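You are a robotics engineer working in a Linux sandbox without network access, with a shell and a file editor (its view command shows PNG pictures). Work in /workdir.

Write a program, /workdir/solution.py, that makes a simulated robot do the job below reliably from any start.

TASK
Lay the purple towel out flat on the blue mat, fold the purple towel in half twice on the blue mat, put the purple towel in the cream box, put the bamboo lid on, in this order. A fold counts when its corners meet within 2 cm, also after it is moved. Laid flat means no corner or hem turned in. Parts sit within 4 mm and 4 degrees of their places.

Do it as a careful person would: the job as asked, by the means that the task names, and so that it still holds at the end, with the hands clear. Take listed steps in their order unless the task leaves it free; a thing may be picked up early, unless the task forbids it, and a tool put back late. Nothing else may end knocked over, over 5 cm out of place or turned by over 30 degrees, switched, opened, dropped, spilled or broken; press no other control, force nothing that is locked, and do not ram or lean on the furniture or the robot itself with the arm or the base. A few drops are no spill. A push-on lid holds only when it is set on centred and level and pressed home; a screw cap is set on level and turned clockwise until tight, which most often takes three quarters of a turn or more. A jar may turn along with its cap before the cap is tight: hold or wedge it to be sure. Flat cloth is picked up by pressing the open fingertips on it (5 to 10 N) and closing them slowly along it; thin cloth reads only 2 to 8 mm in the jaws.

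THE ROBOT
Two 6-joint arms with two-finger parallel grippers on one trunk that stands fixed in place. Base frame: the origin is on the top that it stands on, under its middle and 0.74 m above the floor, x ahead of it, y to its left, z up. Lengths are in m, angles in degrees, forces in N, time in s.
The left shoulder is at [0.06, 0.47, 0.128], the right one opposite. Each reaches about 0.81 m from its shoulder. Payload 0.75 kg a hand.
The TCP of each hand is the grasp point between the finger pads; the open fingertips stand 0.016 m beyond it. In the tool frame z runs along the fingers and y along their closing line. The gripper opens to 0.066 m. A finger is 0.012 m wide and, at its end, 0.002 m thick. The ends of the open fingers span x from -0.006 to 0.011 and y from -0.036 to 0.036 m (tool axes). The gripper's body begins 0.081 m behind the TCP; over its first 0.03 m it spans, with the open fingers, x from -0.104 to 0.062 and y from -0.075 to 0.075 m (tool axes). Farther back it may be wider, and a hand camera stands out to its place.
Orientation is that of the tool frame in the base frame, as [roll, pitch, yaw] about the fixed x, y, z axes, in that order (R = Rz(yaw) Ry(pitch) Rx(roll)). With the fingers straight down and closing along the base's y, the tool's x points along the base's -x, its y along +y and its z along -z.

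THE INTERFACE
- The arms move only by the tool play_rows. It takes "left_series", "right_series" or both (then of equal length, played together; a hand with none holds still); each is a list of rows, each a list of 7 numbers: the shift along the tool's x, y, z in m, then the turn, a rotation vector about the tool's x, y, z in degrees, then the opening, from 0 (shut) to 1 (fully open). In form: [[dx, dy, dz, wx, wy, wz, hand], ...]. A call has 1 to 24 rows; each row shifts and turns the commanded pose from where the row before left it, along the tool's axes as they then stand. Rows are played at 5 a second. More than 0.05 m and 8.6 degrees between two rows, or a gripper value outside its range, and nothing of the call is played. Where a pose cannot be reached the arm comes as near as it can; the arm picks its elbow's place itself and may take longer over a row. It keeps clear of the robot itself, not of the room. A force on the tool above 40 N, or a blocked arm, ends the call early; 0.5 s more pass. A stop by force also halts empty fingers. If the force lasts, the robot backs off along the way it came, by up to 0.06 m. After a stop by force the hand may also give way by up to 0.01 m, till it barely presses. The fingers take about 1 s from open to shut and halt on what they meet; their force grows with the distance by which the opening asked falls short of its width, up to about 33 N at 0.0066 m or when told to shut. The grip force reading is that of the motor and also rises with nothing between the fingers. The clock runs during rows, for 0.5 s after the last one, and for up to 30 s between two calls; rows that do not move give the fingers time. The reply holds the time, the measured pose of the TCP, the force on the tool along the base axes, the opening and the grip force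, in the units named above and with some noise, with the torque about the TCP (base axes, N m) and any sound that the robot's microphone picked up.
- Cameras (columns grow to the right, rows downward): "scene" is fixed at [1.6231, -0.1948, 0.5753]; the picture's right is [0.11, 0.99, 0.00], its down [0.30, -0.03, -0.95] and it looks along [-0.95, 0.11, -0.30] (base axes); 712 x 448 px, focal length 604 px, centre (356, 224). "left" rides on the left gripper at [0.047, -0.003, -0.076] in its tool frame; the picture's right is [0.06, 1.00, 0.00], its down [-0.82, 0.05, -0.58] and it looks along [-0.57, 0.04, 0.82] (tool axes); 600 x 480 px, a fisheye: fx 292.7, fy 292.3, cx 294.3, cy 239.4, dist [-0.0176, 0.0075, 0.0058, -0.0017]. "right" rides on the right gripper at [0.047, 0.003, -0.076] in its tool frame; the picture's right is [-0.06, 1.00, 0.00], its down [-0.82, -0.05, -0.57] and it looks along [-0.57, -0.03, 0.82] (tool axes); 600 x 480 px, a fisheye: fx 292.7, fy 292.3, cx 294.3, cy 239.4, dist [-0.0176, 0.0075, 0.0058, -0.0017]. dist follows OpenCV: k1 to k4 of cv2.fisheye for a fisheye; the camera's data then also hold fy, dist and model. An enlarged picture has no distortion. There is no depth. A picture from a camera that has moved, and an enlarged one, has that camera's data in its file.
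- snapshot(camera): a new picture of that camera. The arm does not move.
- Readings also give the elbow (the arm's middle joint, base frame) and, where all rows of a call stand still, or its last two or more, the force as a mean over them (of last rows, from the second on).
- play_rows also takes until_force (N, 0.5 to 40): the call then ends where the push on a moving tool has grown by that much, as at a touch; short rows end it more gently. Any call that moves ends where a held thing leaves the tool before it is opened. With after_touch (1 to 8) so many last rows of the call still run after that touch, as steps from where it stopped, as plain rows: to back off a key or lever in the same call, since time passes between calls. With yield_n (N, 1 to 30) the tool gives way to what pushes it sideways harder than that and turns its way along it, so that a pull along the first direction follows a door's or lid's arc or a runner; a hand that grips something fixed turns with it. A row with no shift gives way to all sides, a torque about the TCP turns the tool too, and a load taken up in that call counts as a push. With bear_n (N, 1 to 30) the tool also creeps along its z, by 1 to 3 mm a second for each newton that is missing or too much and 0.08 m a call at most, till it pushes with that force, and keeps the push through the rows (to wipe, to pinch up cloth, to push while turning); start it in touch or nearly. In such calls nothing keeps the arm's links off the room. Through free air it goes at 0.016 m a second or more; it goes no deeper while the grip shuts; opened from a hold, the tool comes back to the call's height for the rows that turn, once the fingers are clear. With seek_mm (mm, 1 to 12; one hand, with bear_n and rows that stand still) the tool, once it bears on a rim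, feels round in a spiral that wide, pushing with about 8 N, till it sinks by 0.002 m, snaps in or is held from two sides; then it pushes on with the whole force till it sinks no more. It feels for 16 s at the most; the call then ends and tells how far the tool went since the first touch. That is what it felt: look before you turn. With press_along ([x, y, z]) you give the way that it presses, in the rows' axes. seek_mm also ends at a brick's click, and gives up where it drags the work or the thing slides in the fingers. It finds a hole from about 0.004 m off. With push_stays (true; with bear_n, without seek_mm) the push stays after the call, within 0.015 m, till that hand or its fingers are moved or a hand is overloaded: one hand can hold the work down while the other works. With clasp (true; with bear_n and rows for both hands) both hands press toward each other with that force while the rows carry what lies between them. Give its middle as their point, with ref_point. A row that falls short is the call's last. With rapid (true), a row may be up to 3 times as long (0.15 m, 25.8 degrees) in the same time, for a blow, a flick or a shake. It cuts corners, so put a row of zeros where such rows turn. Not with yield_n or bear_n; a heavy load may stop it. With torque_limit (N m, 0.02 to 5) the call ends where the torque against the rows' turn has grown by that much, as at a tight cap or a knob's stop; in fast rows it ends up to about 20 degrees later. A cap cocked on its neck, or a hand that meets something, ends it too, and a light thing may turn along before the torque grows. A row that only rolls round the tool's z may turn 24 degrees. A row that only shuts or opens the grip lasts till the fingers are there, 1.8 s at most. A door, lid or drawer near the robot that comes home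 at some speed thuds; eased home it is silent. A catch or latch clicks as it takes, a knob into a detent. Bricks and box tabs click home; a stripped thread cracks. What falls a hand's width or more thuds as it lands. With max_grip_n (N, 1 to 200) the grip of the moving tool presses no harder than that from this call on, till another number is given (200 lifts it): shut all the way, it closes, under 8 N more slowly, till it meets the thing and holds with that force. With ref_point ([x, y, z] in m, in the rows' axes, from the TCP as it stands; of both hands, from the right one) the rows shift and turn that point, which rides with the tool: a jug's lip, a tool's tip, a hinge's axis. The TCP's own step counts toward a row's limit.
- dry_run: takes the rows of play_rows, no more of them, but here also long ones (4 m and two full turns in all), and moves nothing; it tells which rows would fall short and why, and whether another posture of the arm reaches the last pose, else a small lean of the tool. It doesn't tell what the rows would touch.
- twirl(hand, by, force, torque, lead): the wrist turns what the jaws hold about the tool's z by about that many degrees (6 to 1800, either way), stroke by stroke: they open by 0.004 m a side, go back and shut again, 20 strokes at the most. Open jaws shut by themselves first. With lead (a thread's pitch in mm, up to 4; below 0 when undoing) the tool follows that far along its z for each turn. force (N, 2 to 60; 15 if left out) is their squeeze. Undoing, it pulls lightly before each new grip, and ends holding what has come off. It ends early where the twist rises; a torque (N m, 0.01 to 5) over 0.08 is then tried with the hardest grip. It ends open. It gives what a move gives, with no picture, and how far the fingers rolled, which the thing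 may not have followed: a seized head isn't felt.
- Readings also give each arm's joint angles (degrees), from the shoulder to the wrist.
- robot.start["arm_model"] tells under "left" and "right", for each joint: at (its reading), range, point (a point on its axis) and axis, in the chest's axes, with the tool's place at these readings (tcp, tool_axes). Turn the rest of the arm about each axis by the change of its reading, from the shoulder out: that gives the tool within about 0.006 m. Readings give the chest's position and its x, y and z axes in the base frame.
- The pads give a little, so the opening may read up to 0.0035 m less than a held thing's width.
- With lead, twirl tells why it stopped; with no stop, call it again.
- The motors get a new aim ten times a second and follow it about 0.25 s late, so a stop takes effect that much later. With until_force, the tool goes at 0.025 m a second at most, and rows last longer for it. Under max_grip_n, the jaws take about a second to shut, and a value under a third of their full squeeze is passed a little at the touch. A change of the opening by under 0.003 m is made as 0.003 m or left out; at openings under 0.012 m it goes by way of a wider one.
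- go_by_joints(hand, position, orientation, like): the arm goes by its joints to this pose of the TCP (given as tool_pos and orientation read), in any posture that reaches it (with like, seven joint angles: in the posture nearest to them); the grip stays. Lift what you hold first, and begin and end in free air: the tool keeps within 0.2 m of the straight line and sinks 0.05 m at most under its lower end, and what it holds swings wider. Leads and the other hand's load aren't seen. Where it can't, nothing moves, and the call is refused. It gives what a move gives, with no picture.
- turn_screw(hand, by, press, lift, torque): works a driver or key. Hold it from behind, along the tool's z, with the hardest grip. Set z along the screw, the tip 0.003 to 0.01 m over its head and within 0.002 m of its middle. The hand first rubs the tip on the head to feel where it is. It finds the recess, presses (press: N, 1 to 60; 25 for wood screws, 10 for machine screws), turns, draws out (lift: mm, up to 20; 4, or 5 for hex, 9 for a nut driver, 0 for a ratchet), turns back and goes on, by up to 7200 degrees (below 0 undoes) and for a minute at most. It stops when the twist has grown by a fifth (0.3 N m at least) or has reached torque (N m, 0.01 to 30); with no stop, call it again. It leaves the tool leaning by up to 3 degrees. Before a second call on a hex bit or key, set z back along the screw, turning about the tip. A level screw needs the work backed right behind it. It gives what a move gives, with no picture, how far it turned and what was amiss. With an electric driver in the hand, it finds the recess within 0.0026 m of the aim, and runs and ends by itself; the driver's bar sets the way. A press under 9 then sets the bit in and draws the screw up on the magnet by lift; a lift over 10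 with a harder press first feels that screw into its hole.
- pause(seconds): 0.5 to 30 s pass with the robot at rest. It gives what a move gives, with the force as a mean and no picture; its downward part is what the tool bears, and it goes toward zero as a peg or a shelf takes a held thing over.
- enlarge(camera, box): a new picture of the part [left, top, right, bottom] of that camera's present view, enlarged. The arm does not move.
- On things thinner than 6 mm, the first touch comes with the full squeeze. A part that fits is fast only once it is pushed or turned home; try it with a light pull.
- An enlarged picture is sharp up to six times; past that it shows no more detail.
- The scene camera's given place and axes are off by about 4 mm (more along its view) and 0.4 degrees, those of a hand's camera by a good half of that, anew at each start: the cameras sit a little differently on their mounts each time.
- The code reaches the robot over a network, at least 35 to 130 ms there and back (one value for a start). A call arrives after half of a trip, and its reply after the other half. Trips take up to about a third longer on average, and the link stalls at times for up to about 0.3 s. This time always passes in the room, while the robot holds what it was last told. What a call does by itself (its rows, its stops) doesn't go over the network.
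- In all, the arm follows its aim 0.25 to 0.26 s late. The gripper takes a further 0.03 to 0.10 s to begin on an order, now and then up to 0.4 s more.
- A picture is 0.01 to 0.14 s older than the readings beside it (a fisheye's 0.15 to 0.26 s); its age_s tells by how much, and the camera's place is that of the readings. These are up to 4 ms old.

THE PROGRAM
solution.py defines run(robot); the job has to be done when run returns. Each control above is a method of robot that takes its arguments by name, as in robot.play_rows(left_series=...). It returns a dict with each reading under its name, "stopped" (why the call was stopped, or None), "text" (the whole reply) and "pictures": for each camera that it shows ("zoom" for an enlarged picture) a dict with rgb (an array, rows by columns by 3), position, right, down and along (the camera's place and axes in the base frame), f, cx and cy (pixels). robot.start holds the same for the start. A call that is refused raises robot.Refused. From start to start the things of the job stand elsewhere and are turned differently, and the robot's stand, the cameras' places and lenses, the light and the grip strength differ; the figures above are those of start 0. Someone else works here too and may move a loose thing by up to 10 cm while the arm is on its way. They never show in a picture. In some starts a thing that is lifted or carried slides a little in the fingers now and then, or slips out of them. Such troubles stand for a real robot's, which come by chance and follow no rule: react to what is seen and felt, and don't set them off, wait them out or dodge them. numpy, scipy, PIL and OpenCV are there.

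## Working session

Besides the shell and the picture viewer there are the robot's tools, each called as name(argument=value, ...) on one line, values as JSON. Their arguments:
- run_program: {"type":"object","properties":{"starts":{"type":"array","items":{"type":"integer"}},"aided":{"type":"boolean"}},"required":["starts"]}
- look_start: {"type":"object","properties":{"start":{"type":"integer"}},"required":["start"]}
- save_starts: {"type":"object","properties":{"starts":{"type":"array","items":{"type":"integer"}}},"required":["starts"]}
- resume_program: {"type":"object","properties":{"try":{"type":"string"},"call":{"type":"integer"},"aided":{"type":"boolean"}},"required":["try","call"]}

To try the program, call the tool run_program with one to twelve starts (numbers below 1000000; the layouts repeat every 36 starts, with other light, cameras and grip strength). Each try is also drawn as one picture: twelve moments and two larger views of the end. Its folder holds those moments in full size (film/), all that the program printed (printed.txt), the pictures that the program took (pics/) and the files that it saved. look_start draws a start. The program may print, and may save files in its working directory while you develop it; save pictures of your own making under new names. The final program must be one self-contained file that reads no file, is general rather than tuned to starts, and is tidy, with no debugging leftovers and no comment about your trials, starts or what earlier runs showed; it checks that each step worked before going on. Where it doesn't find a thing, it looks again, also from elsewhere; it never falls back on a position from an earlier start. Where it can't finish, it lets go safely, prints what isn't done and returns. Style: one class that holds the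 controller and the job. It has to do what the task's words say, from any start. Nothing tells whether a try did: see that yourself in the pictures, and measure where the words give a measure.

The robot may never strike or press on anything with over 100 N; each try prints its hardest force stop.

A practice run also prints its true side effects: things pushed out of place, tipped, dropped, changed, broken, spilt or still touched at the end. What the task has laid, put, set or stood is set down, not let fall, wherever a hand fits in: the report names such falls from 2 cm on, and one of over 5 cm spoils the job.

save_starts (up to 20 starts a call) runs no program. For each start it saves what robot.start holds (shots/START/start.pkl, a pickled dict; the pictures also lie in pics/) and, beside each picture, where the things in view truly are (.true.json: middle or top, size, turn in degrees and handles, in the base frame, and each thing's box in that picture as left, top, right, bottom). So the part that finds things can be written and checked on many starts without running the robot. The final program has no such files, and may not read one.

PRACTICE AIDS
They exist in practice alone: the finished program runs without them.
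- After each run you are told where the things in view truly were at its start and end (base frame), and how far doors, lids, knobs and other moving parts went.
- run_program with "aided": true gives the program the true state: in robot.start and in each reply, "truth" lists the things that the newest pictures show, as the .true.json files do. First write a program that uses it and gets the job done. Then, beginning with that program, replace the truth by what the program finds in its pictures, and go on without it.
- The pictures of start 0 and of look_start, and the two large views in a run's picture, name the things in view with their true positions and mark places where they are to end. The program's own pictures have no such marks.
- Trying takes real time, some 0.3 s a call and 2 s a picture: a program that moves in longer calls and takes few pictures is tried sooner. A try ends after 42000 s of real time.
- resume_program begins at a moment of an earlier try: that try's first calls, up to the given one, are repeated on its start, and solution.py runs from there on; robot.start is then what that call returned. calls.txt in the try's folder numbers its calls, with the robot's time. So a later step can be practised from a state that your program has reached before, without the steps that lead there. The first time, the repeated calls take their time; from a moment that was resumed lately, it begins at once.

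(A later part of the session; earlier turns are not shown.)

```bash
cd /workdir/dev; ls; for f in job_v[1-5].py; do echo "== $f"; sed -n '/def put_in_box/,/# ----/p' $f | head -40; done 2>/dev/null | cut -c1-170 | head -120; cat x_box.py | cut -c1-200
```

```text
awb.py
base.py
cam.py
colstat.py
core.py
core_v2.py
core_v5.py
core_v6.py
devjob.py
e1.py
e2.py
e3.py
e4.py
e5.py
e6.py
e_cal.py
ecommon.py
ed.py
fit0.py
job.py
job0.py
job_v1.py
job_v2.py
job_v3.py
job_v4.py
job_v5.py
job_v6.py
k.txt
mk.sh
sight.py
sight_v2.py
sight_v5.py
sight_v6.py
sum.sh
t_a.py
t_box.py
t_box2.py
t_bx.py
t_cast.py
t_chk.py
t_cl.py
t_edge.py
t_ekf.py
t_ekf2.py
t_el.py
t_f2.py
t_f2b.py
t_f3.py
t_f4.py
t_fit.py
t_fold.py
t_gap.py
t_hang.py
t_in.py
t_j.py
t_lay.py
t_list.py
t_mat.py
t_out.py
t_out2.py
t_pb.py
t_rel.py
t_seq.py
t_st.py
t_tips.py
t_top.py
t_v.py
tools.py
variants.json
x_box.py
x_diag.py
x_fold.py
x_lid.py
x_stack.py
x_stack_body.py
x_stuck.py
== job_v1.py
    def put_in_box(self, towel):
        """Lift the folded towel by its open end and lay it in the box, the closed end first."""
        def lay_down(middle, yaw):
            way = heading(yaw)
            side = across(way) * (TOWEL_WIDTH / 4 - STACK_INSET)
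            self.move({"right": [posture("right", middle + side + ahead * way, height, yaw - 90)
                                 for ahead, height in ((0.085, 0.19), (0.025, 0.15), (-0.03, 0.09), (-0.057, 0.037))]})
            self.release(["right"], 0.4, (*-0.005 * way, 0.06))

        near_right, near_left, far_left, far_right = quad = quad_of(towel)[0]
        inward = unit(near_left + far_left - near_right - far_right)
        yaw = bearing(inward) - 90
        spot = near_right + STACK_INSET * unit(far_right - near_right) + STACK_BITE * inward
        self.find_box()
        before = self.picture("scene")
        self.pinch(towel, {"right": (spot, yaw)}, STACK_GRIP, 4, 12)
        way = heading(self.box[3])
        above = self.box[:2] + 0.085 * way + across(way) * (TOWEL_WIDTH / 4 - STACK_INSET)
        self.move({"right": [posture("right", spot + ahead * inward, height, yaw) for ahead, height in ((0.02, 0.08), (0.07, 0.16), (0.05, 0.27))]
                   + [posture("right", above, 0.27, self.box[3] - 90)]})
        if self.box_moved(before):
            self.move({"right": [posture("right", quad.mean(0) + 0.085 * inward, 0.27, yaw)]})
            lay_down(quad.mean(0), yaw + 90)
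            raise Setback("the box was moved")
        lay_down(self.box[:2], self.box[3])
        view = self.find_box()
        towel = outline_of([view], 0.004 + 4 * LAYER)
        if towel is None or depth_in(self.box, towel.points).min() < -0.002:
            raise Setback("the towel does not lie inside the box")
        if (np.abs(quad_of(towel)[1] - [*FOLDED[2][::-1]] * 2) > 0.022).any():
            raise Setback("the folds came apart in the box")

    # ------------------------------------------------------------ the lid
== job_v2.py
    def put_in_box(self, towel):
        """Lift the folded towel by its open end and lay it in the box, the closed end first."""
        def lay_down(middle, yaw, stages):
            way = heading(yaw)
            self.move({"right": [posture("right", middle + 0.006 * across(way) + ahead * way, height, yaw - 90) for ahead, height in stages]})

        near_right, near_left, far_left, far_right = quad = quad_of(towel)[0]
        inward = unit(near_left + far_left - near_right - far_right)
        yaw = bearing(inward) - 90
        spot = near_right + STACK_INSET * unit(far_right - near_right) + STACK_BITE * inward
        self.find_box()
        before = self.picture("scene")
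        self.pinch(towel, {"right": (spot, yaw)}, STACK_GRIP, 4, 12)
        self.move({"right": [posture("right", spot + ahead * inward, height, yaw) for ahead, height in ((0.02, 0.08), (0.07, 0.16), (0.05, 0.25))]})
        lay_down(self.box[:2], self.box[3], [(0.075, 0.25), (0.075, 0.22)])
        moved = self.box_moved(before)
        place = (quad.mean(0), yaw + 90) if moved else (self.box[:2], self.box[3])
        lay_down(*place, [(0.075, 0.25)] * moved + [(0.075, 0.18), (0.052, 0.148), (-0.002, 0.09), (-0.027, 0.037)])
        self.release(["right"], 0.4, (*-0.005 * heading(place[1]), 0.06))
        if moved:
            raise Setback("the box was moved")
        view = self.find_box()
        towel = outline_of([view], 0.004 + 4 * LAYER)
        if towel is None or depth_in(self.box, towel.points).min() < -0.002:
            raise Setback("the towel does not lie inside the box")
        if (np.abs(quad_of(towel)[1] - [*FOLDED[2][::-1]] * 2) > 0.022).any():
            raise Setback("the folds came apart in the box")

    # ------------------------------------------------------------ the lid
== job_v3.py
    def put_in_box(self, towel):
        """Lift the folded towel by its open end and lay it in the box, the closed end first."""
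        def lay_down(middle, yaw, stages):
            way = heading(yaw)
            self.move({"right": [posture("right", middle + 0.006 * across(way) + ahead * way, height, yaw - 90) for ahead, height in stages]})

        near_right, near_left, far_left, far_right = quad = quad_of(towel)[0]
        inward = unit(near_left + far_left - near_right - far_right)
        yaw = bearing(inward) - 90
        spot = near_right + STACK_INSET * unit(far_right - near_right) + STACK_BITE * inward
        self.find_box()
        before = self.picture("scene")
        self.pinch(towel, {"right": (spot, yaw)}, STACK_GRIP, 4, 12)
        self.move({"right": [posture("right", spot + ahead * inward, height, yaw) for ahead, height in ((0.02, 0.08), (0.07, 0.16), (0.05, 0.25))]})
        stages = [(0.075, 0.25), (0.075, 0.18), (0.052, 0.148), (-0.002, 0.09), (-0.027, 0.037)]
        for part in (stages[:2], stages[2:4]):
            lay_down(self.box[:2], self.box[3], part)
            if self.box_moved(before):
                lay_down(self.box[:2], self.box[3], stages[:1])
                lay_down(quad.mean(0), yaw + 90, stages)
                self.release(["right"], 0.4)
                raise Setback("the box was moved")
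        lay_down(self.box[:2], self.box[3], stages[4:])
        self.release(["right"], 0.4, (*-0.005 * heading(self.box[3]), 0.06))
        view = self.find_box()
        towel = outline_of([view], 0.004 + 4 * LAYER)
        if towel is None or depth_in(self.box, towel.points).min() < -0.002:
            raise Setback("the towel does not lie inside the box")
        if (np.abs(quad_of(towel)[1] - [*FOLDED[2][::-1]] * 2) > 0.022).any():
            raise Setback("the folds came apart in the box")

    # ------------------------------------------------------------ the lid
== job_v4.py
    def put_in_box(self, towel):
        """Lift the folded towel by its open end and lay it in the box, the closed end first."""
        def lay_down(middle, yaw, stages):
            way = heading(yaw)
            self.move({"right": [posture("right", middle + 0.006 * across(way) + ahead * way, height, yaw - 90) for ahead, height in stages]})

        near_right, near_left, far_left, far_right = quad = quad_of(towel)[0]
        inward = unit(near_left + far_left - near_right - far_right)
        yaw = bearing(inward) - 90
        spot = near_right + STACK_INSET * unit(far_right - near_right) + STACK_BITE * inward
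        self.find_box()
        before = self.picture("scene")
        self.pinch(towel, {"right": (spot, yaw)}, STACK_GRIP, 4, 12)
        self.move({"right": [posture("right", spot + ahead * inward, height, yaw) for ahead, height in ((0.02, 0.08), (0.07, 0.16), (0.05, 0.25))]})
        stages = [(0.075, 0.25), (0.075, 0.18), (0.052, 0.148), (-0.002, 0.09), (-0.027, 0.037)]
        for part in (stages[:2], stages[2:4]):
            lay_down(self.box[:2], self.box[3], part)
            if self.box_moved(before):
                lay_down(self.box[:2], self.box[3], stages[:1])
                lay_down(quad.mean(0), yaw + 90, stages)
                self.release(["right"], 0.4)
                raise Setback("the box was moved")

import json
def _release_stack(j, inward):
    say(f'STEP release_stack at #{j.robot.n} t{j.robot.t}')
    pin, tilt = j.inner_tip(STACK_HELD), j.pose("right")[4:] @ inward
    j.holding.clear()
    ws = np.linspace(STACK_HELD, FULL_OPENING, 13)[1:]
    ts = np.interp(ws, np.array(P['rw']) / 1000, [tilt, *P['rt']])
    j.play({"right": [pinning(pin, inward, w, t) for w, t in zip(ws, ts)]}, **({'bear_n': P['rf']} if P['rf'] else {}))
    pin = j.inner_tip(FULL_OPENING)
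    j.move({"right": [pinning(pin + [0, 0, z], inward, FULL_OPENING, t)[:6] for z, t in ((0.004, 2), (0.06, 2))]})
    j.look('right', False)
    raise KeyboardInterrupt
Dev.release_stack = _release_stack
def experiment(j):
    global P, LAYING, SCOOP_TILTS
    k = int(open('/workdir/dev/k.txt').read()); open('/workdir/dev/k.txt', 'w').write(str(k + 1))
    P = json.load(open('/workdir/dev/variants.json')); say('VARIANT', P['list'][k]); P = P['base'] | P['list'][k]
    LAYING = P['laying']; SCOOP_TILTS = [min(np.degrees(np.arcsin(min(P['step'] / w, 1))), P['t2']) for w in np.linspace(66, 12, 13)]
    f = sorted(__import__('glob').glob(f'/workdir/runs/015_start{START}/states/*_put_in_box.pkl'))[0]
    st, a = pickle.load(open(f, 'rb')); vars(j).update(st); j.mat_doubt = np.zeros((6, 6))
    j.box = np.array([0.295, -0.2237, 0.0529, -14.0983, 0.6162, 0.0689])
    Dev.find_box = lambda s: None; Dev.box_moved = lambda s, b: False
    try: j.put_in_box(a[0])
    except Setback as e: say('SETBACK', e)
    except KeyboardInterrupt: pass
```

```bash
cd /workdir/runs; for n in $(seq 16 45); do d=$(ls -d $(printf %03d $n)_*); echo "$d $(grep -m1 VARIANT $d/log.txt | cut -c1-170)"; tail -1 $d/printed.txt 2>/dev/null | cut -c1-170; done
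```

```text
016_start33 
017_start33 
018_start33 
019_start33 
020_start33 
021_start33 
022_start33 
023_start33 
024_start33 
025_start33 
026_start33 
027_start33 
028_start33 
029_start33 
030_start33 
031_start33 
032_start33 
033_start33 
034_start33 
Refused: row 1 steps farther than a row can; nothing moved
035_start33 
Refused: row 1 steps farther than a row can; nothing moved
036_start33 
037_start33 
038_start33 
039_start33 
AttributeError: Can't get local object 'experiment.<locals>.release_stack'
040_start33 
AttributeError: Can't get local object 'experiment.<locals>.release_stack'
041_start33 
042_start33 
043_start33 VARIANT {}
044_start33 VARIANT {'step': 23}
045_start33 VARIANT {'step': 23, 'rf': 0}
```

```bash
cd /workdir; ls; ls dev; wc -l dev/core.py dev/sight.py dev/job.py; cat dev/mk.sh
```

```text
__pycache__
dev
pics
runs
shots
solution.py
start0
view
awb.py
base.py
cam.py
colstat.py
core.py
core_v2.py
core_v5.py
core_v6.py
devjob.py
e1.py
e2.py
e3.py
e4.py
e5.py
e6.py
e_cal.py
ecommon.py
ed.py
fit0.py
job.py
job0.py
job_v1.py
job_v2.py
job_v3.py
job_v4.py
job_v5.py
job_v6.py
k.txt
mk.sh
sight.py
sight_v2.py
sight_v5.py
sight_v6.py
sum.sh
t_a.py
t_box.py
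t_box2.py
t_bx.py
t_cast.py
t_chk.py
t_cl.py
t_edge.py
t_ekf.py
t_ekf2.py
t_el.py
t_f2.py
t_f2b.py
t_f3.py
t_f4.py
t_fit.py
t_fold.py
t_gap.py
t_hang.py
t_in.py
t_j.py
t_lay.py
t_list.py
t_mat.py
t_out.py
t_out2.py
t_pb.py
t_rel.py
t_seq.py
t_st.py
t_tips.py
t_top.py
t_v.py
tools.py
variants.json
x_box.py
x_diag.py
x_fold.py
x_lid.py
x_stack.py
x_stack_body.py
x_stuck.py
  397 dev/core.py
  239 dev/sight.py
  721 dev/job.py
 1357 total
#!/bin/bash
# mk.sh clean | dev [extra]
cd /workdir
if [ "$1" = clean ]; then cat dev/core.py dev/sight.py dev/job.py > solution.py; else cat dev/core.py dev/sight.py dev/job.py dev/devjob.py $2 > solution.py; fi
python -m py_compile solution.py && python -m pyflakes solution.py 2>/dev/null | head
```

```bash
cd /workdir; cat dev/core.py
```

```text
from itertools import combinations
from types import SimpleNamespace

import cv2
import numpy as np
from scipy.ndimage import gaussian_filter, gaussian_filter1d, maximum_filter1d, median_filter
from scipy.optimize import least_squares
from scipy.spatial import cKDTree
from scipy.spatial.transform import Rotation

HANDS = ("left", "right")
SHOULDER = {"left": np.array([0.06, 0.47, 0.128]), "right": np.array([0.06, -0.47, 0.128])}
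UPPER_ARM, FOREARM, WRIST_TO_TCP, TCP_TO_TIP = 0.3059, 0.3, 0.2, 0.016
FULL_OPENING = 0.066
FINGER_CORNER = (0.0075, 0.034)
MOST_LEAN, LONGEST_SPAN = 20, 0.588
LONGEST_ROW = np.array([0.049, 8.5])
FINGERS_DOWN = np.diag([-1.0, 1.0, -1.0])
OFFSET_SPREAD = np.array([0.015, 0.012, 0.012, 0.05, 0.03, 0.05, 0.01, 0.01, 0.003])
PLAY_SPREAD = np.repeat([0.0012, 0.004], 3)
MARKS = 100

MAT_HALF = np.array([0.185, 0.23])
GRID_HALF, GRID_STEP = np.array([0.16, 0.2]), 0.04
TABLE_TINT = np.array([-0.075, -0.035])

TOWEL_WIDTH, TOWEL_LENGTH, LAYER = 0.297, 0.396, 0.0055
FLAT = (0.389, 0.287)
FOLDED_ONCE, FOLDED_TWICE = (0.393, 0.143), (0.189, 0.142)
EVEN_FOLDS, MOST_GAP, EDGE_STEP = (0.1415, 0.1835), 0.0185, 0.012
EDGE_INSET, EDGE_BITE, EDGE_GRIP, HELD_HEM = 0.018, 0.012, 0.7, 0.031
FOLD_INSET, STACK_INSET = 0.05, 0.06
STACK_ROOM, STACK_HELD, STACK_LEAST = 0.065, 0.012, 0.008
SCOOP_TILTS, CARRY_TILT = (19, 20.5, 22, 24, 26.5, *[28] * 8), 21
LAYING = [(0.08, 0.25), (0.08, 0.18), (0.062, 0.148), (0.012, 0.1), (-0.03, 0.068), (-0.042, 0.054), (-0.033, 0.025)]

CASE_HALF, OPENING_HALF = np.array([0.124, 0.099]), np.array([0.12, 0.095])
BOX_GAP, LEEWAY = 0.032, 0.018
RIM_HEIGHT, PLATE, PLUG, KNOB_GRIP = 0.055, 0.005, 0.007, 0.008

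PARKING = {"left": ((0.3, 0.42), 0.25, 0), "right": ((0.28, -0.36), 0.24, 20)}
CLEAR_HEIGHT, LID_CARRY = 0.11, 0.105

CELL = 0.002
PLAN = np.stack(np.meshgrid(np.arange(0.0, 0.66, CELL), np.arange(-0.8, 0.8, CELL), indexing="ij"), -1)
WORKTOP = (np.abs(PLAN - [0.34, 0]) < [0.26, 0.64]).all(-1)


class Setback(Exception):
    """A step did not work out."""


# ---------------------------------------------------------------- geometry
# A hand's pose is [x, y, z, yaw, lean_x, lean_y]: the point between its fingertips, the heading
# of its camera (the jaws close across it), and how far the fingers are swung toward +x and +y.

def rotation(vector):
    return Rotation.from_rotvec(np.asarray(vector, float)).as_matrix()


def turn(degrees):
    return rotation([0, 0, np.radians(degrees)])


def heading(degrees):
    return np.array([np.cos(np.radians(degrees)), np.sin(np.radians(degrees))])


def bearing(vector):
    return float(np.degrees(np.arctan2(vector[1], vector[0])))


def wrap(degrees, period=360.0):
    return (degrees + period / 2) % period - period / 2


def unit(vector):
    return vector / (np.linalg.norm(vector, axis=-1, keepdims=True) + 1e-12)


def across(vector):
    return np.array([-vector[1], vector[0]])


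def axes_of(pose):
    return rotation(np.radians([pose[5], -pose[4], 0])) @ turn(pose[3]) @ FINGERS_DOWN


def pose_of(hand, tip, axes):
    lean = unit(axes[:2, 2]) * np.degrees(np.arccos(np.clip(-axes[2, 2], -1, 1)))
    upright = rotation(np.radians([lean[1], -lean[0], 0])).T @ axes
    arm = bearing(tip - SHOULDER[hand])
    return np.array([*tip, arm + wrap(bearing(-upright[:, 0]) - arm), *lean])


def skeleton(hand, tcp, axes):
    """The arm's six joints with its tool at this pose: a point of each one's axis, and the axes."""
    shoulder, wrist = SHOULDER[hand], tcp - WRIST_TO_TCP * axes[:, 2]
    span = np.clip(np.linalg.norm(wrist - shoulder), 0.05, UPPER_ARM + FOREARM - 1e-4)
    hinge = unit(np.cross([0, 0, 1], wrist - shoulder))
    lift = np.arccos((UPPER_ARM**2 + span**2 - FOREARM**2) / (2 * UPPER_ARM * span))
    elbow = shoulder + UPPER_ARM * rotation(-lift * hinge) @ unit(wrist - shoulder)
    forearm = unit(wrist - elbow)
    return (np.array([shoulder, shoulder, elbow, wrist, wrist, wrist]),
            np.array([[0, 0, 1], hinge, hinge, forearm, unit(np.cross(forearm, axes[:, 2])), axes[:, 2]]))


def error_model(hand, tcp, axes):
    """The tool's shift and turn per unit of offset in each joint and of shift in the arm's foot."""
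    points, spins = skeleton(hand, tcp, axes)
    return np.hstack([np.hstack([np.cross(spins, tcp - points), spins]).T, np.eye(6, 3)])


def within_reach(hand, pose):
    """Whether the arm gets to the pose with some room to spare in every joint."""
    axes = axes_of(pose)
    points, spins = skeleton(hand, pose[:3] - TCP_TO_TIP * axes[:, 2], axes)
    forearm = spins[3] @ axes
    span, rise = np.linalg.norm(points[3] - points[0]), (points[2, 2] - points[0, 2]) / UPPER_ARM
    bend, roll = np.degrees(np.arccos(np.clip(forearm[2], -1, 1))), bearing(forearm[:2] * [-1, 1])
    return bool(0.17 < span < LONGEST_SPAN and rise > 0.225 and 12 < bend < 119 and abs(roll) < 166)


def posture(hand, spot, height, yaw, level=False, standoff=0.0):
    """The most upright pose that reaches the point, or points at it from a standoff.

    Level: with both fingertips equally high, if it can."""
    out = unit(np.asarray(spot) - SHOULDER[hand][:2])
    yaw = bearing(out) + wrap(yaw - bearing(out))
    along = heading(yaw) * np.sign(heading(yaw) @ out + 1e-9)
    for way, most in [(along, MOST_LEAN + 1)] * level + [(out, 95)]:
        for lean in np.arange(0, most, 2.0):
            pose = np.array([*spot, height, yaw, *(way * lean)])
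            pose[:3] -= standoff * axes_of(pose)[:, 2]
            if within_reach(hand, pose):
                return pose
    raise Setback(f"a place is out of the {hand} hand's reach")


def level_yaw(hand, spot, yaw):
    """The yaw nearest to this one at which both fingertips get down on the spot without much lean."""
    out = np.asarray(spot) - SHOULDER[hand][:2]
    for trial in np.linspace(yaw, yaw + wrap(bearing(out) - yaw, 180), 16):
        if abs(posture(hand, spot, 0.01, trial, True)[4:] @ across(heading(trial))) < 1:
            break
    return trial


def swung(hand, pose, lean):
    """The pose with as much of this further lean as the arm allows."""
    poses = [pose + [0, 0, 0, 0, *(share * np.asarray(lean))] for share in np.linspace(1, 0, 11)]
    return next((pose for pose in poses if within_reach(hand, pose)), pose)


def pinning(pin, inward, opening, tilt):
    """A hand's pose and grip with its inner fingertip at the pin, and the outer one lower by the tilt."""
    middle = pin - opening / 2 * np.array([*heading(tilt)[0] * inward, heading(tilt)[1]])
    return np.array([*middle, wrap(bearing(inward) - 90), *tilt * inward, opening / FULL_OPENING])


def read_pose(reading, hand):
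    axes = Rotation.from_euler("xyz", reading[hand + "_orientation"], degrees=True).as_matrix()
    return np.array(reading[hand + "_tool_pos"], float), axes


def eased(hand, tcp, axes):
    """The tool swung outward about its fingertips as far as it takes to keep the elbow bent."""
    tip = tcp + TCP_TO_TIP * axes[:, 2]
    hinge = unit(np.cross(tip - SHOULDER[hand], [0, 0, 1]))
    for lean in np.arange(0, 20, 0.5):
        leaned = rotation(np.radians(lean) * hinge) @ axes
        if np.linalg.norm(tip - (TCP_TO_TIP + WRIST_TO_TCP) * leaned[:, 2] - SHOULDER[hand]) < LONGEST_SPAN + 0.001:
            break
    return tip - TCP_TO_TIP * leaned[:, 2], leaned


def with_sag(hand, tcp, axes):
    """The aim that lets the soft arm come to rest at this pose."""
    out = tcp[:2] - SHOULDER[hand][:2]
    return tcp + [0, 0, 0.055 * out @ out], rotation([*across(out) * -0.058, 0]) @ axes


# ---------------------------------------------------------------- pictures

def make_view(picture, cast=(0.0, 0.0)):
    """A picture with its camera, its log brightness and its red and blue tints against green."""
    u, _, vt = np.linalg.svd(np.array([picture["right"], picture["down"], picture["along"]]).T)
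    logs = np.log(cv2.GaussianBlur(picture["rgb"].astype(np.float32), (0, 0), 1.0) + 4)
    return SimpleNamespace(
        rgb=picture["rgb"], at=np.array(picture["position"], float), axes=u @ vt,
        focal=np.array([picture["f"], picture.get("fy", picture["f"])]),
        centre=np.array([picture["cx"], picture["cy"]]),
        fisheye=np.array(picture["dist"]) if picture.get("model") == "fisheye" else None,
        light=logs[..., 1], red=logs[..., 0] - logs[..., 1] - np.float32(cast[0]),
        blue=logs[..., 2] - logs[..., 1] - np.float32(cast[1]))


def lens_gain(view, angle):
    return np.polyval([*view.fisheye[::-1], 1.0], np.minimum(angle**2, 2.5))


def project(view, points):
    local = (np.asarray(points, float) - view.at) @ view.axes
    if view.fisheye is None:
        return local[..., :2] / np.maximum(local[..., 2:], 1e-6) * view.focal + view.centre
    angle = np.arctan2(np.linalg.norm(local[..., :2], axis=-1, keepdims=True), local[..., 2:])
    return unit(local[..., :2]) * angle * lens_gain(view, angle) * view.focal + view.centre


def rays(view, pixels):
    flat = (np.asarray(pixels, float) - view.centre) / view.focal
    if view.fisheye is None:
        return unit(np.concatenate([flat, np.ones_like(flat[..., :1])], -1)) @ view.axes.T
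    angle = radius = np.linalg.norm(flat, axis=-1, keepdims=True)
    for _ in range(4):
        angle = radius / lens_gain(view, angle)
    return np.concatenate([unit(flat) * np.sin(angle), np.cos(angle)], -1) @ view.axes.T


def on_level(view, pixels, height=0.0):
    """Where the pixels' rays meet a level plane (x, y)."""
    ray = rays(view, pixels)
    return view.at[:2] + ray[..., :2] * (height - view.at[2]) / np.minimum(ray[..., 2:], -1e-3)


def sample(image, pixels):
    """The image's values at an array of pixels; 0 outside it."""
    pixels = np.asarray(pixels, np.float32)
    flat = pixels.reshape(-1, 2)
    rows = np.zeros((len(flat) // 1024 + 1, 1024, 2), np.float32)
    rows.reshape(-1, 2)[:len(flat)] = flat
    values = cv2.remap(image.astype(np.float32), rows, None, cv2.INTER_LINEAR)
    return values.reshape(-1, *image.shape[2:])[:len(flat)].reshape(*pixels.shape[:-1], *image.shape[2:])


def morph(mask, operation, size):
    disc = cv2.getStructuringElement(cv2.MORPH_ELLIPSE, (size, size))
    return cv2.morphologyEx(mask.astype(np.uint8), operation, disc) > 0


def lit(view, share):
    return view.light > np.percentile(view.light[::4, ::4], 95) + np.log(share)


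def mat_mask(view):
    mask = (view.blue - view.red > 0.15) & (view.red < 0.1 * view.blue) & (view.blue > 0.06) & lit(view, 0.3)
    return morph(morph(mask, cv2.MORPH_CLOSE, 3), cv2.MORPH_OPEN, 5)


def table_mask(view):
    mask = np.hypot(view.red - TABLE_TINT[0], view.blue - TABLE_TINT[1]) < 0.05
    mask |= (view.rgb.min(-1) > 230) & ~towel_mask(view)
    return morph(mask & lit(view, 0.45), cv2.MORPH_OPEN, 3)


def towel_mask(view, dimmest=0.42):
    mask = (view.red > 0.03) & (view.red > 0.17 * view.blue) & (view.blue > 0.07) & (view.red + view.blue > 0.15)
    bright = view.light + view.blue > np.percentile(view.light[::4, ::4], 95) + np.log(dimmest)
    glaring = (view.rgb[..., ::2].min(-1) > 244) & (np.minimum(view.red, view.blue) > 0.025)
    return morph(mask & bright | glaring, cv2.MORPH_OPEN, 3)


def colour_cast(view):
    """How far this camera's rendering of the table top lies from the table's own tint."""
    x, y = np.meshgrid(np.arange(0.08, 0.52, 0.005), np.arange(-0.58, 0.58, 0.005))
    pixels = project(view, np.stack([x, y, 0 * x], -1))
    pixels = pixels[sample(lit(view, 0.55), pixels) > 0.99]
    clipped = sample(view.rgb.max(-1), pixels) > 250
    casts = (sample(np.dstack([view.red, view.blue]), pixels) - TABLE_TINT) * ~clipped[:, None]
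    bins = np.arange(-0.2, 0.201, 0.005)
    counts = gaussian_filter(np.histogram2d(*casts.T, bins=(bins, bins), weights=1 - 0.9 * clipped)[0], 3)
    choices = np.stack(np.meshgrid(bins[:-1], bins[:-1], indexing="ij"), -1) + 0.0025
    counts = (counts + 1e-6) * np.exp(-(choices**2).sum(-1) / 0.02)
    return choices[np.unravel_index(counts.argmax(), counts.shape)]


def crests(response, normal, where):
    """Sub-pixel maxima of a response along its normals: rows of x, y, normal x, normal y."""
    y, x = np.nonzero(where)
    at, normal = np.stack([x, y], -1), normal[y, x]
    before, here, after = sample(response, at - normal), response[y, x], sample(response, at + normal)
    shift = 0.5 * (before - after) / np.minimum(before - 2 * here + after, -1e-9)
    return np.hstack([at + normal * shift[:, None], normal])[(here >= before) & (here > after)]


def edges(image, where, least):
    slope = np.dstack([cv2.Sobel(image, -1, 1, 0), cv2.Sobel(image, -1, 0, 1)]) / 8
    size = np.linalg.norm(slope, axis=-1)
    return crests(size, unit(slope), where & (size > least))


def mat_marks(view):
    """Points on the mat's outline and on its printed lines."""
    mat = mat_mask(view)
    grey = view.rgb[..., 0].astype(np.float32) + view.rgb[..., 1]
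    border = morph(mat, cv2.MORPH_DILATE, 9) & morph(table_mask(view), cv2.MORPH_DILATE, 9)
    outline = edges(cv2.GaussianBlur(grey, (0, 0), 1.2), border, 8)
    smooth = cv2.GaussianBlur(np.log(grey + 8), (0, 0), 1.5)
    xx, xy, yy = (cv2.Sobel(smooth, -1, *order) / 4 for order in ((2, 0), (1, 1), (0, 2)))
    ridge, angle = np.hypot((xx - yy) / 2, xy) - (xx + yy) / 2, 0.5 * np.arctan2(-2 * xy, yy - xx)
    inside = morph(mat, cv2.MORPH_ERODE, 9) & (ridge > 0.006)
    return outline, crests(ridge, np.dstack([np.cos(angle), np.sin(angle)]), inside)


def thin(rows, most):
    return rows[::len(rows) // most + 1]


def move_view(view, pivot, error):
    """The view with its camera shifted by error[:3] and turned about the pivot by error[3:]."""
    spin = rotation(error[3:6])
    return SimpleNamespace(**{**vars(view), "at": pivot + error[:3] + spin @ (view.at - pivot), "axes": spin @ view.axes})


def fit_to_mat(view, pivot, guess, variance, mat):
    """The camera's error (shift, turn about the pivot) that puts the mat's lines in their places.

    Gives it with its covariance, or None. The guess and its covariance weigh in."""
    outline, lines = mat_marks(view)
    marks = np.vstack([thin(outline, 400), thin(lines, 1200)])
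    printed = np.arange(len(marks)) >= len(thin(outline, 400))
    to_mat = turn(mat[2]).T
    seen = move_view(view, pivot, guess)
    spot = (on_level(seen, marks[:, :2]) - mat[:2]) @ to_mat[:2, :2].T
    along = marks[:, :2] + marks[:, [3, 2]] * [-1, 1]
    run = unit((on_level(seen, along) - mat[:2]) @ to_mat[:2, :2].T - spot)
    keep = (np.abs(spot) < MAT_HALF + 0.09).all(1) & (np.abs(run).max(1) > 0.95) & (rays(seen, marks[:, :2])[:, 2] < -0.3)
    if keep.sum() < 120:
        return None
    ray, printed = rays(view, marks[keep, :2]), printed[keep]
    sheet = unit(np.cross(ray, rays(view, along[keep])))
    fixed = np.abs(run[keep]).argmin(1)
    index = np.arange(len(ray))
    scale, whiten = np.sqrt(np.diag(variance)), np.linalg.inv(np.linalg.cholesky(variance))

    def slant(spin):
        misses = (sheet @ (to_mat @ rotation(spin)).T)[index, 1 - fixed]
        return np.concatenate([misses / 0.05, (spin - guess[3:]) / scale[3:]])

    def misses(error):
        """How far each mark lies from its nearest line, in metres and in pixels."""
        spin = rotation(error[3:])
        eye = to_mat @ (pivot + error[:3] + spin @ (view.at - pivot) - [*mat[:2], 0])
        way = ray @ (to_mat @ spin).T
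        down = np.minimum(way[:, 2], -1e-3)
        place = eye[fixed] - way[index, fixed] * eye[2] / down
        line = np.clip(np.round(place / GRID_STEP) * GRID_STEP, -GRID_HALF[fixed], GRID_HALF[fixed])
        line = np.where(printed, line, np.sign(place) * MAT_HALF[fixed])
        return line - place, (line - place) * down / np.hypot(line - eye[fixed], eye[2]) * view.focal[0]

    def cost(error, width):
        miss = misses(error)[1] / width
        return np.concatenate([np.sign(miss) * np.sqrt(np.log1p(miss**2) * min(MARKS / len(miss), 0.25)), whiten @ (error - guess)])

    def on_outline(error):
        gaps = [misses(error)[0][~printed & (fixed == axis)] for axis in (0, 1)]
        return error + [*to_mat[:2, :2].T @ [np.median(gap) if len(gap) > 10 else 0 for gap in gaps], 0, 0, 0, 0]

    results = []
    upright = np.concatenate([guess[:3], least_squares(slant, guess[3:], loss="soft_l1", x_scale=0.01).x])
    for error in (guess, on_outline(upright), upright, on_outline(guess)):
        for width in (6.0, 2.0, 0.8):
            fit = least_squares(cost, error, args=(width,), x_scale=scale, max_nfev=12, ftol=1e-3)
            error = fit.x
        good = np.abs(misses(error)[1]) < 1.2
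        sides = [good[~printed & (fixed == axis)] for axis in (0, 1)]
        edge_share = min(side.mean() if len(side) > 20 else 1 for side in sides)
        plausible = np.linalg.norm(whiten @ (error - guess)) < 7
        if plausible and edge_share > 0.3 and min((good & (fixed == axis)).sum() for axis in (0, 1)) > 30:
            results.append((good.mean(), (error, np.linalg.inv(fit.jac.T @ fit.jac))))
            if good.mean() > 0.7 and edge_share > 0.6:
                break
    share, best = max(results, key=lambda result: result[0], default=(0, None))
    return best if share > 0.5 else None


def mount_shift(view, tcp, axes):
    """The camera's true place against its given one (tool axes), from the open fingers' outer corners."""
    corners = np.array([[FINGER_CORNER[0], side * FINGER_CORNER[1], TCP_TO_TIP] for side in (-1, 1)])
    expected = project(view, tcp + corners @ axes.T)
    dark = ~lit(view, 0.48) & (np.hypot(view.red, view.blue) < 0.16)
    count, labels = cv2.connectedComponents(morph(dark, cv2.MORPH_OPEN, 3).astype(np.uint8))
    found = []
    for side, pixel in zip((-1, 1), expected):
        x, y = (pixel + [side * 55, 55]).astype(int)
        rows, columns = np.nonzero(labels == max(np.bincount(labels[y - 15:y + 15, x - 15:x + 15].ravel(), minlength=2)[1:].argmax() + 1, 1))
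        points = np.stack([columns, rows], -1)
        points = points[np.linalg.norm(points - pixel, axis=1) < 50]
        if len(points) < 200:
            return None
        found.append(points[np.argsort(points @ [side * 0.6, 0.8])[:4]].mean(0))
    sight = rays(view, np.array(found)) @ axes
    eye = (view.at - tcp) @ axes
    normal = np.eye(3) - sight[:, :, None] * sight[:, None, :]
    shift = np.linalg.solve(normal.sum(0), np.einsum("nij,nj->i", normal, corners - eye))
    miss = np.abs(np.einsum("nij,nj->ni", normal, corners - eye - shift)).max()
    return shift if miss < 0.0012 and np.linalg.norm(shift) < 0.012 else None
```

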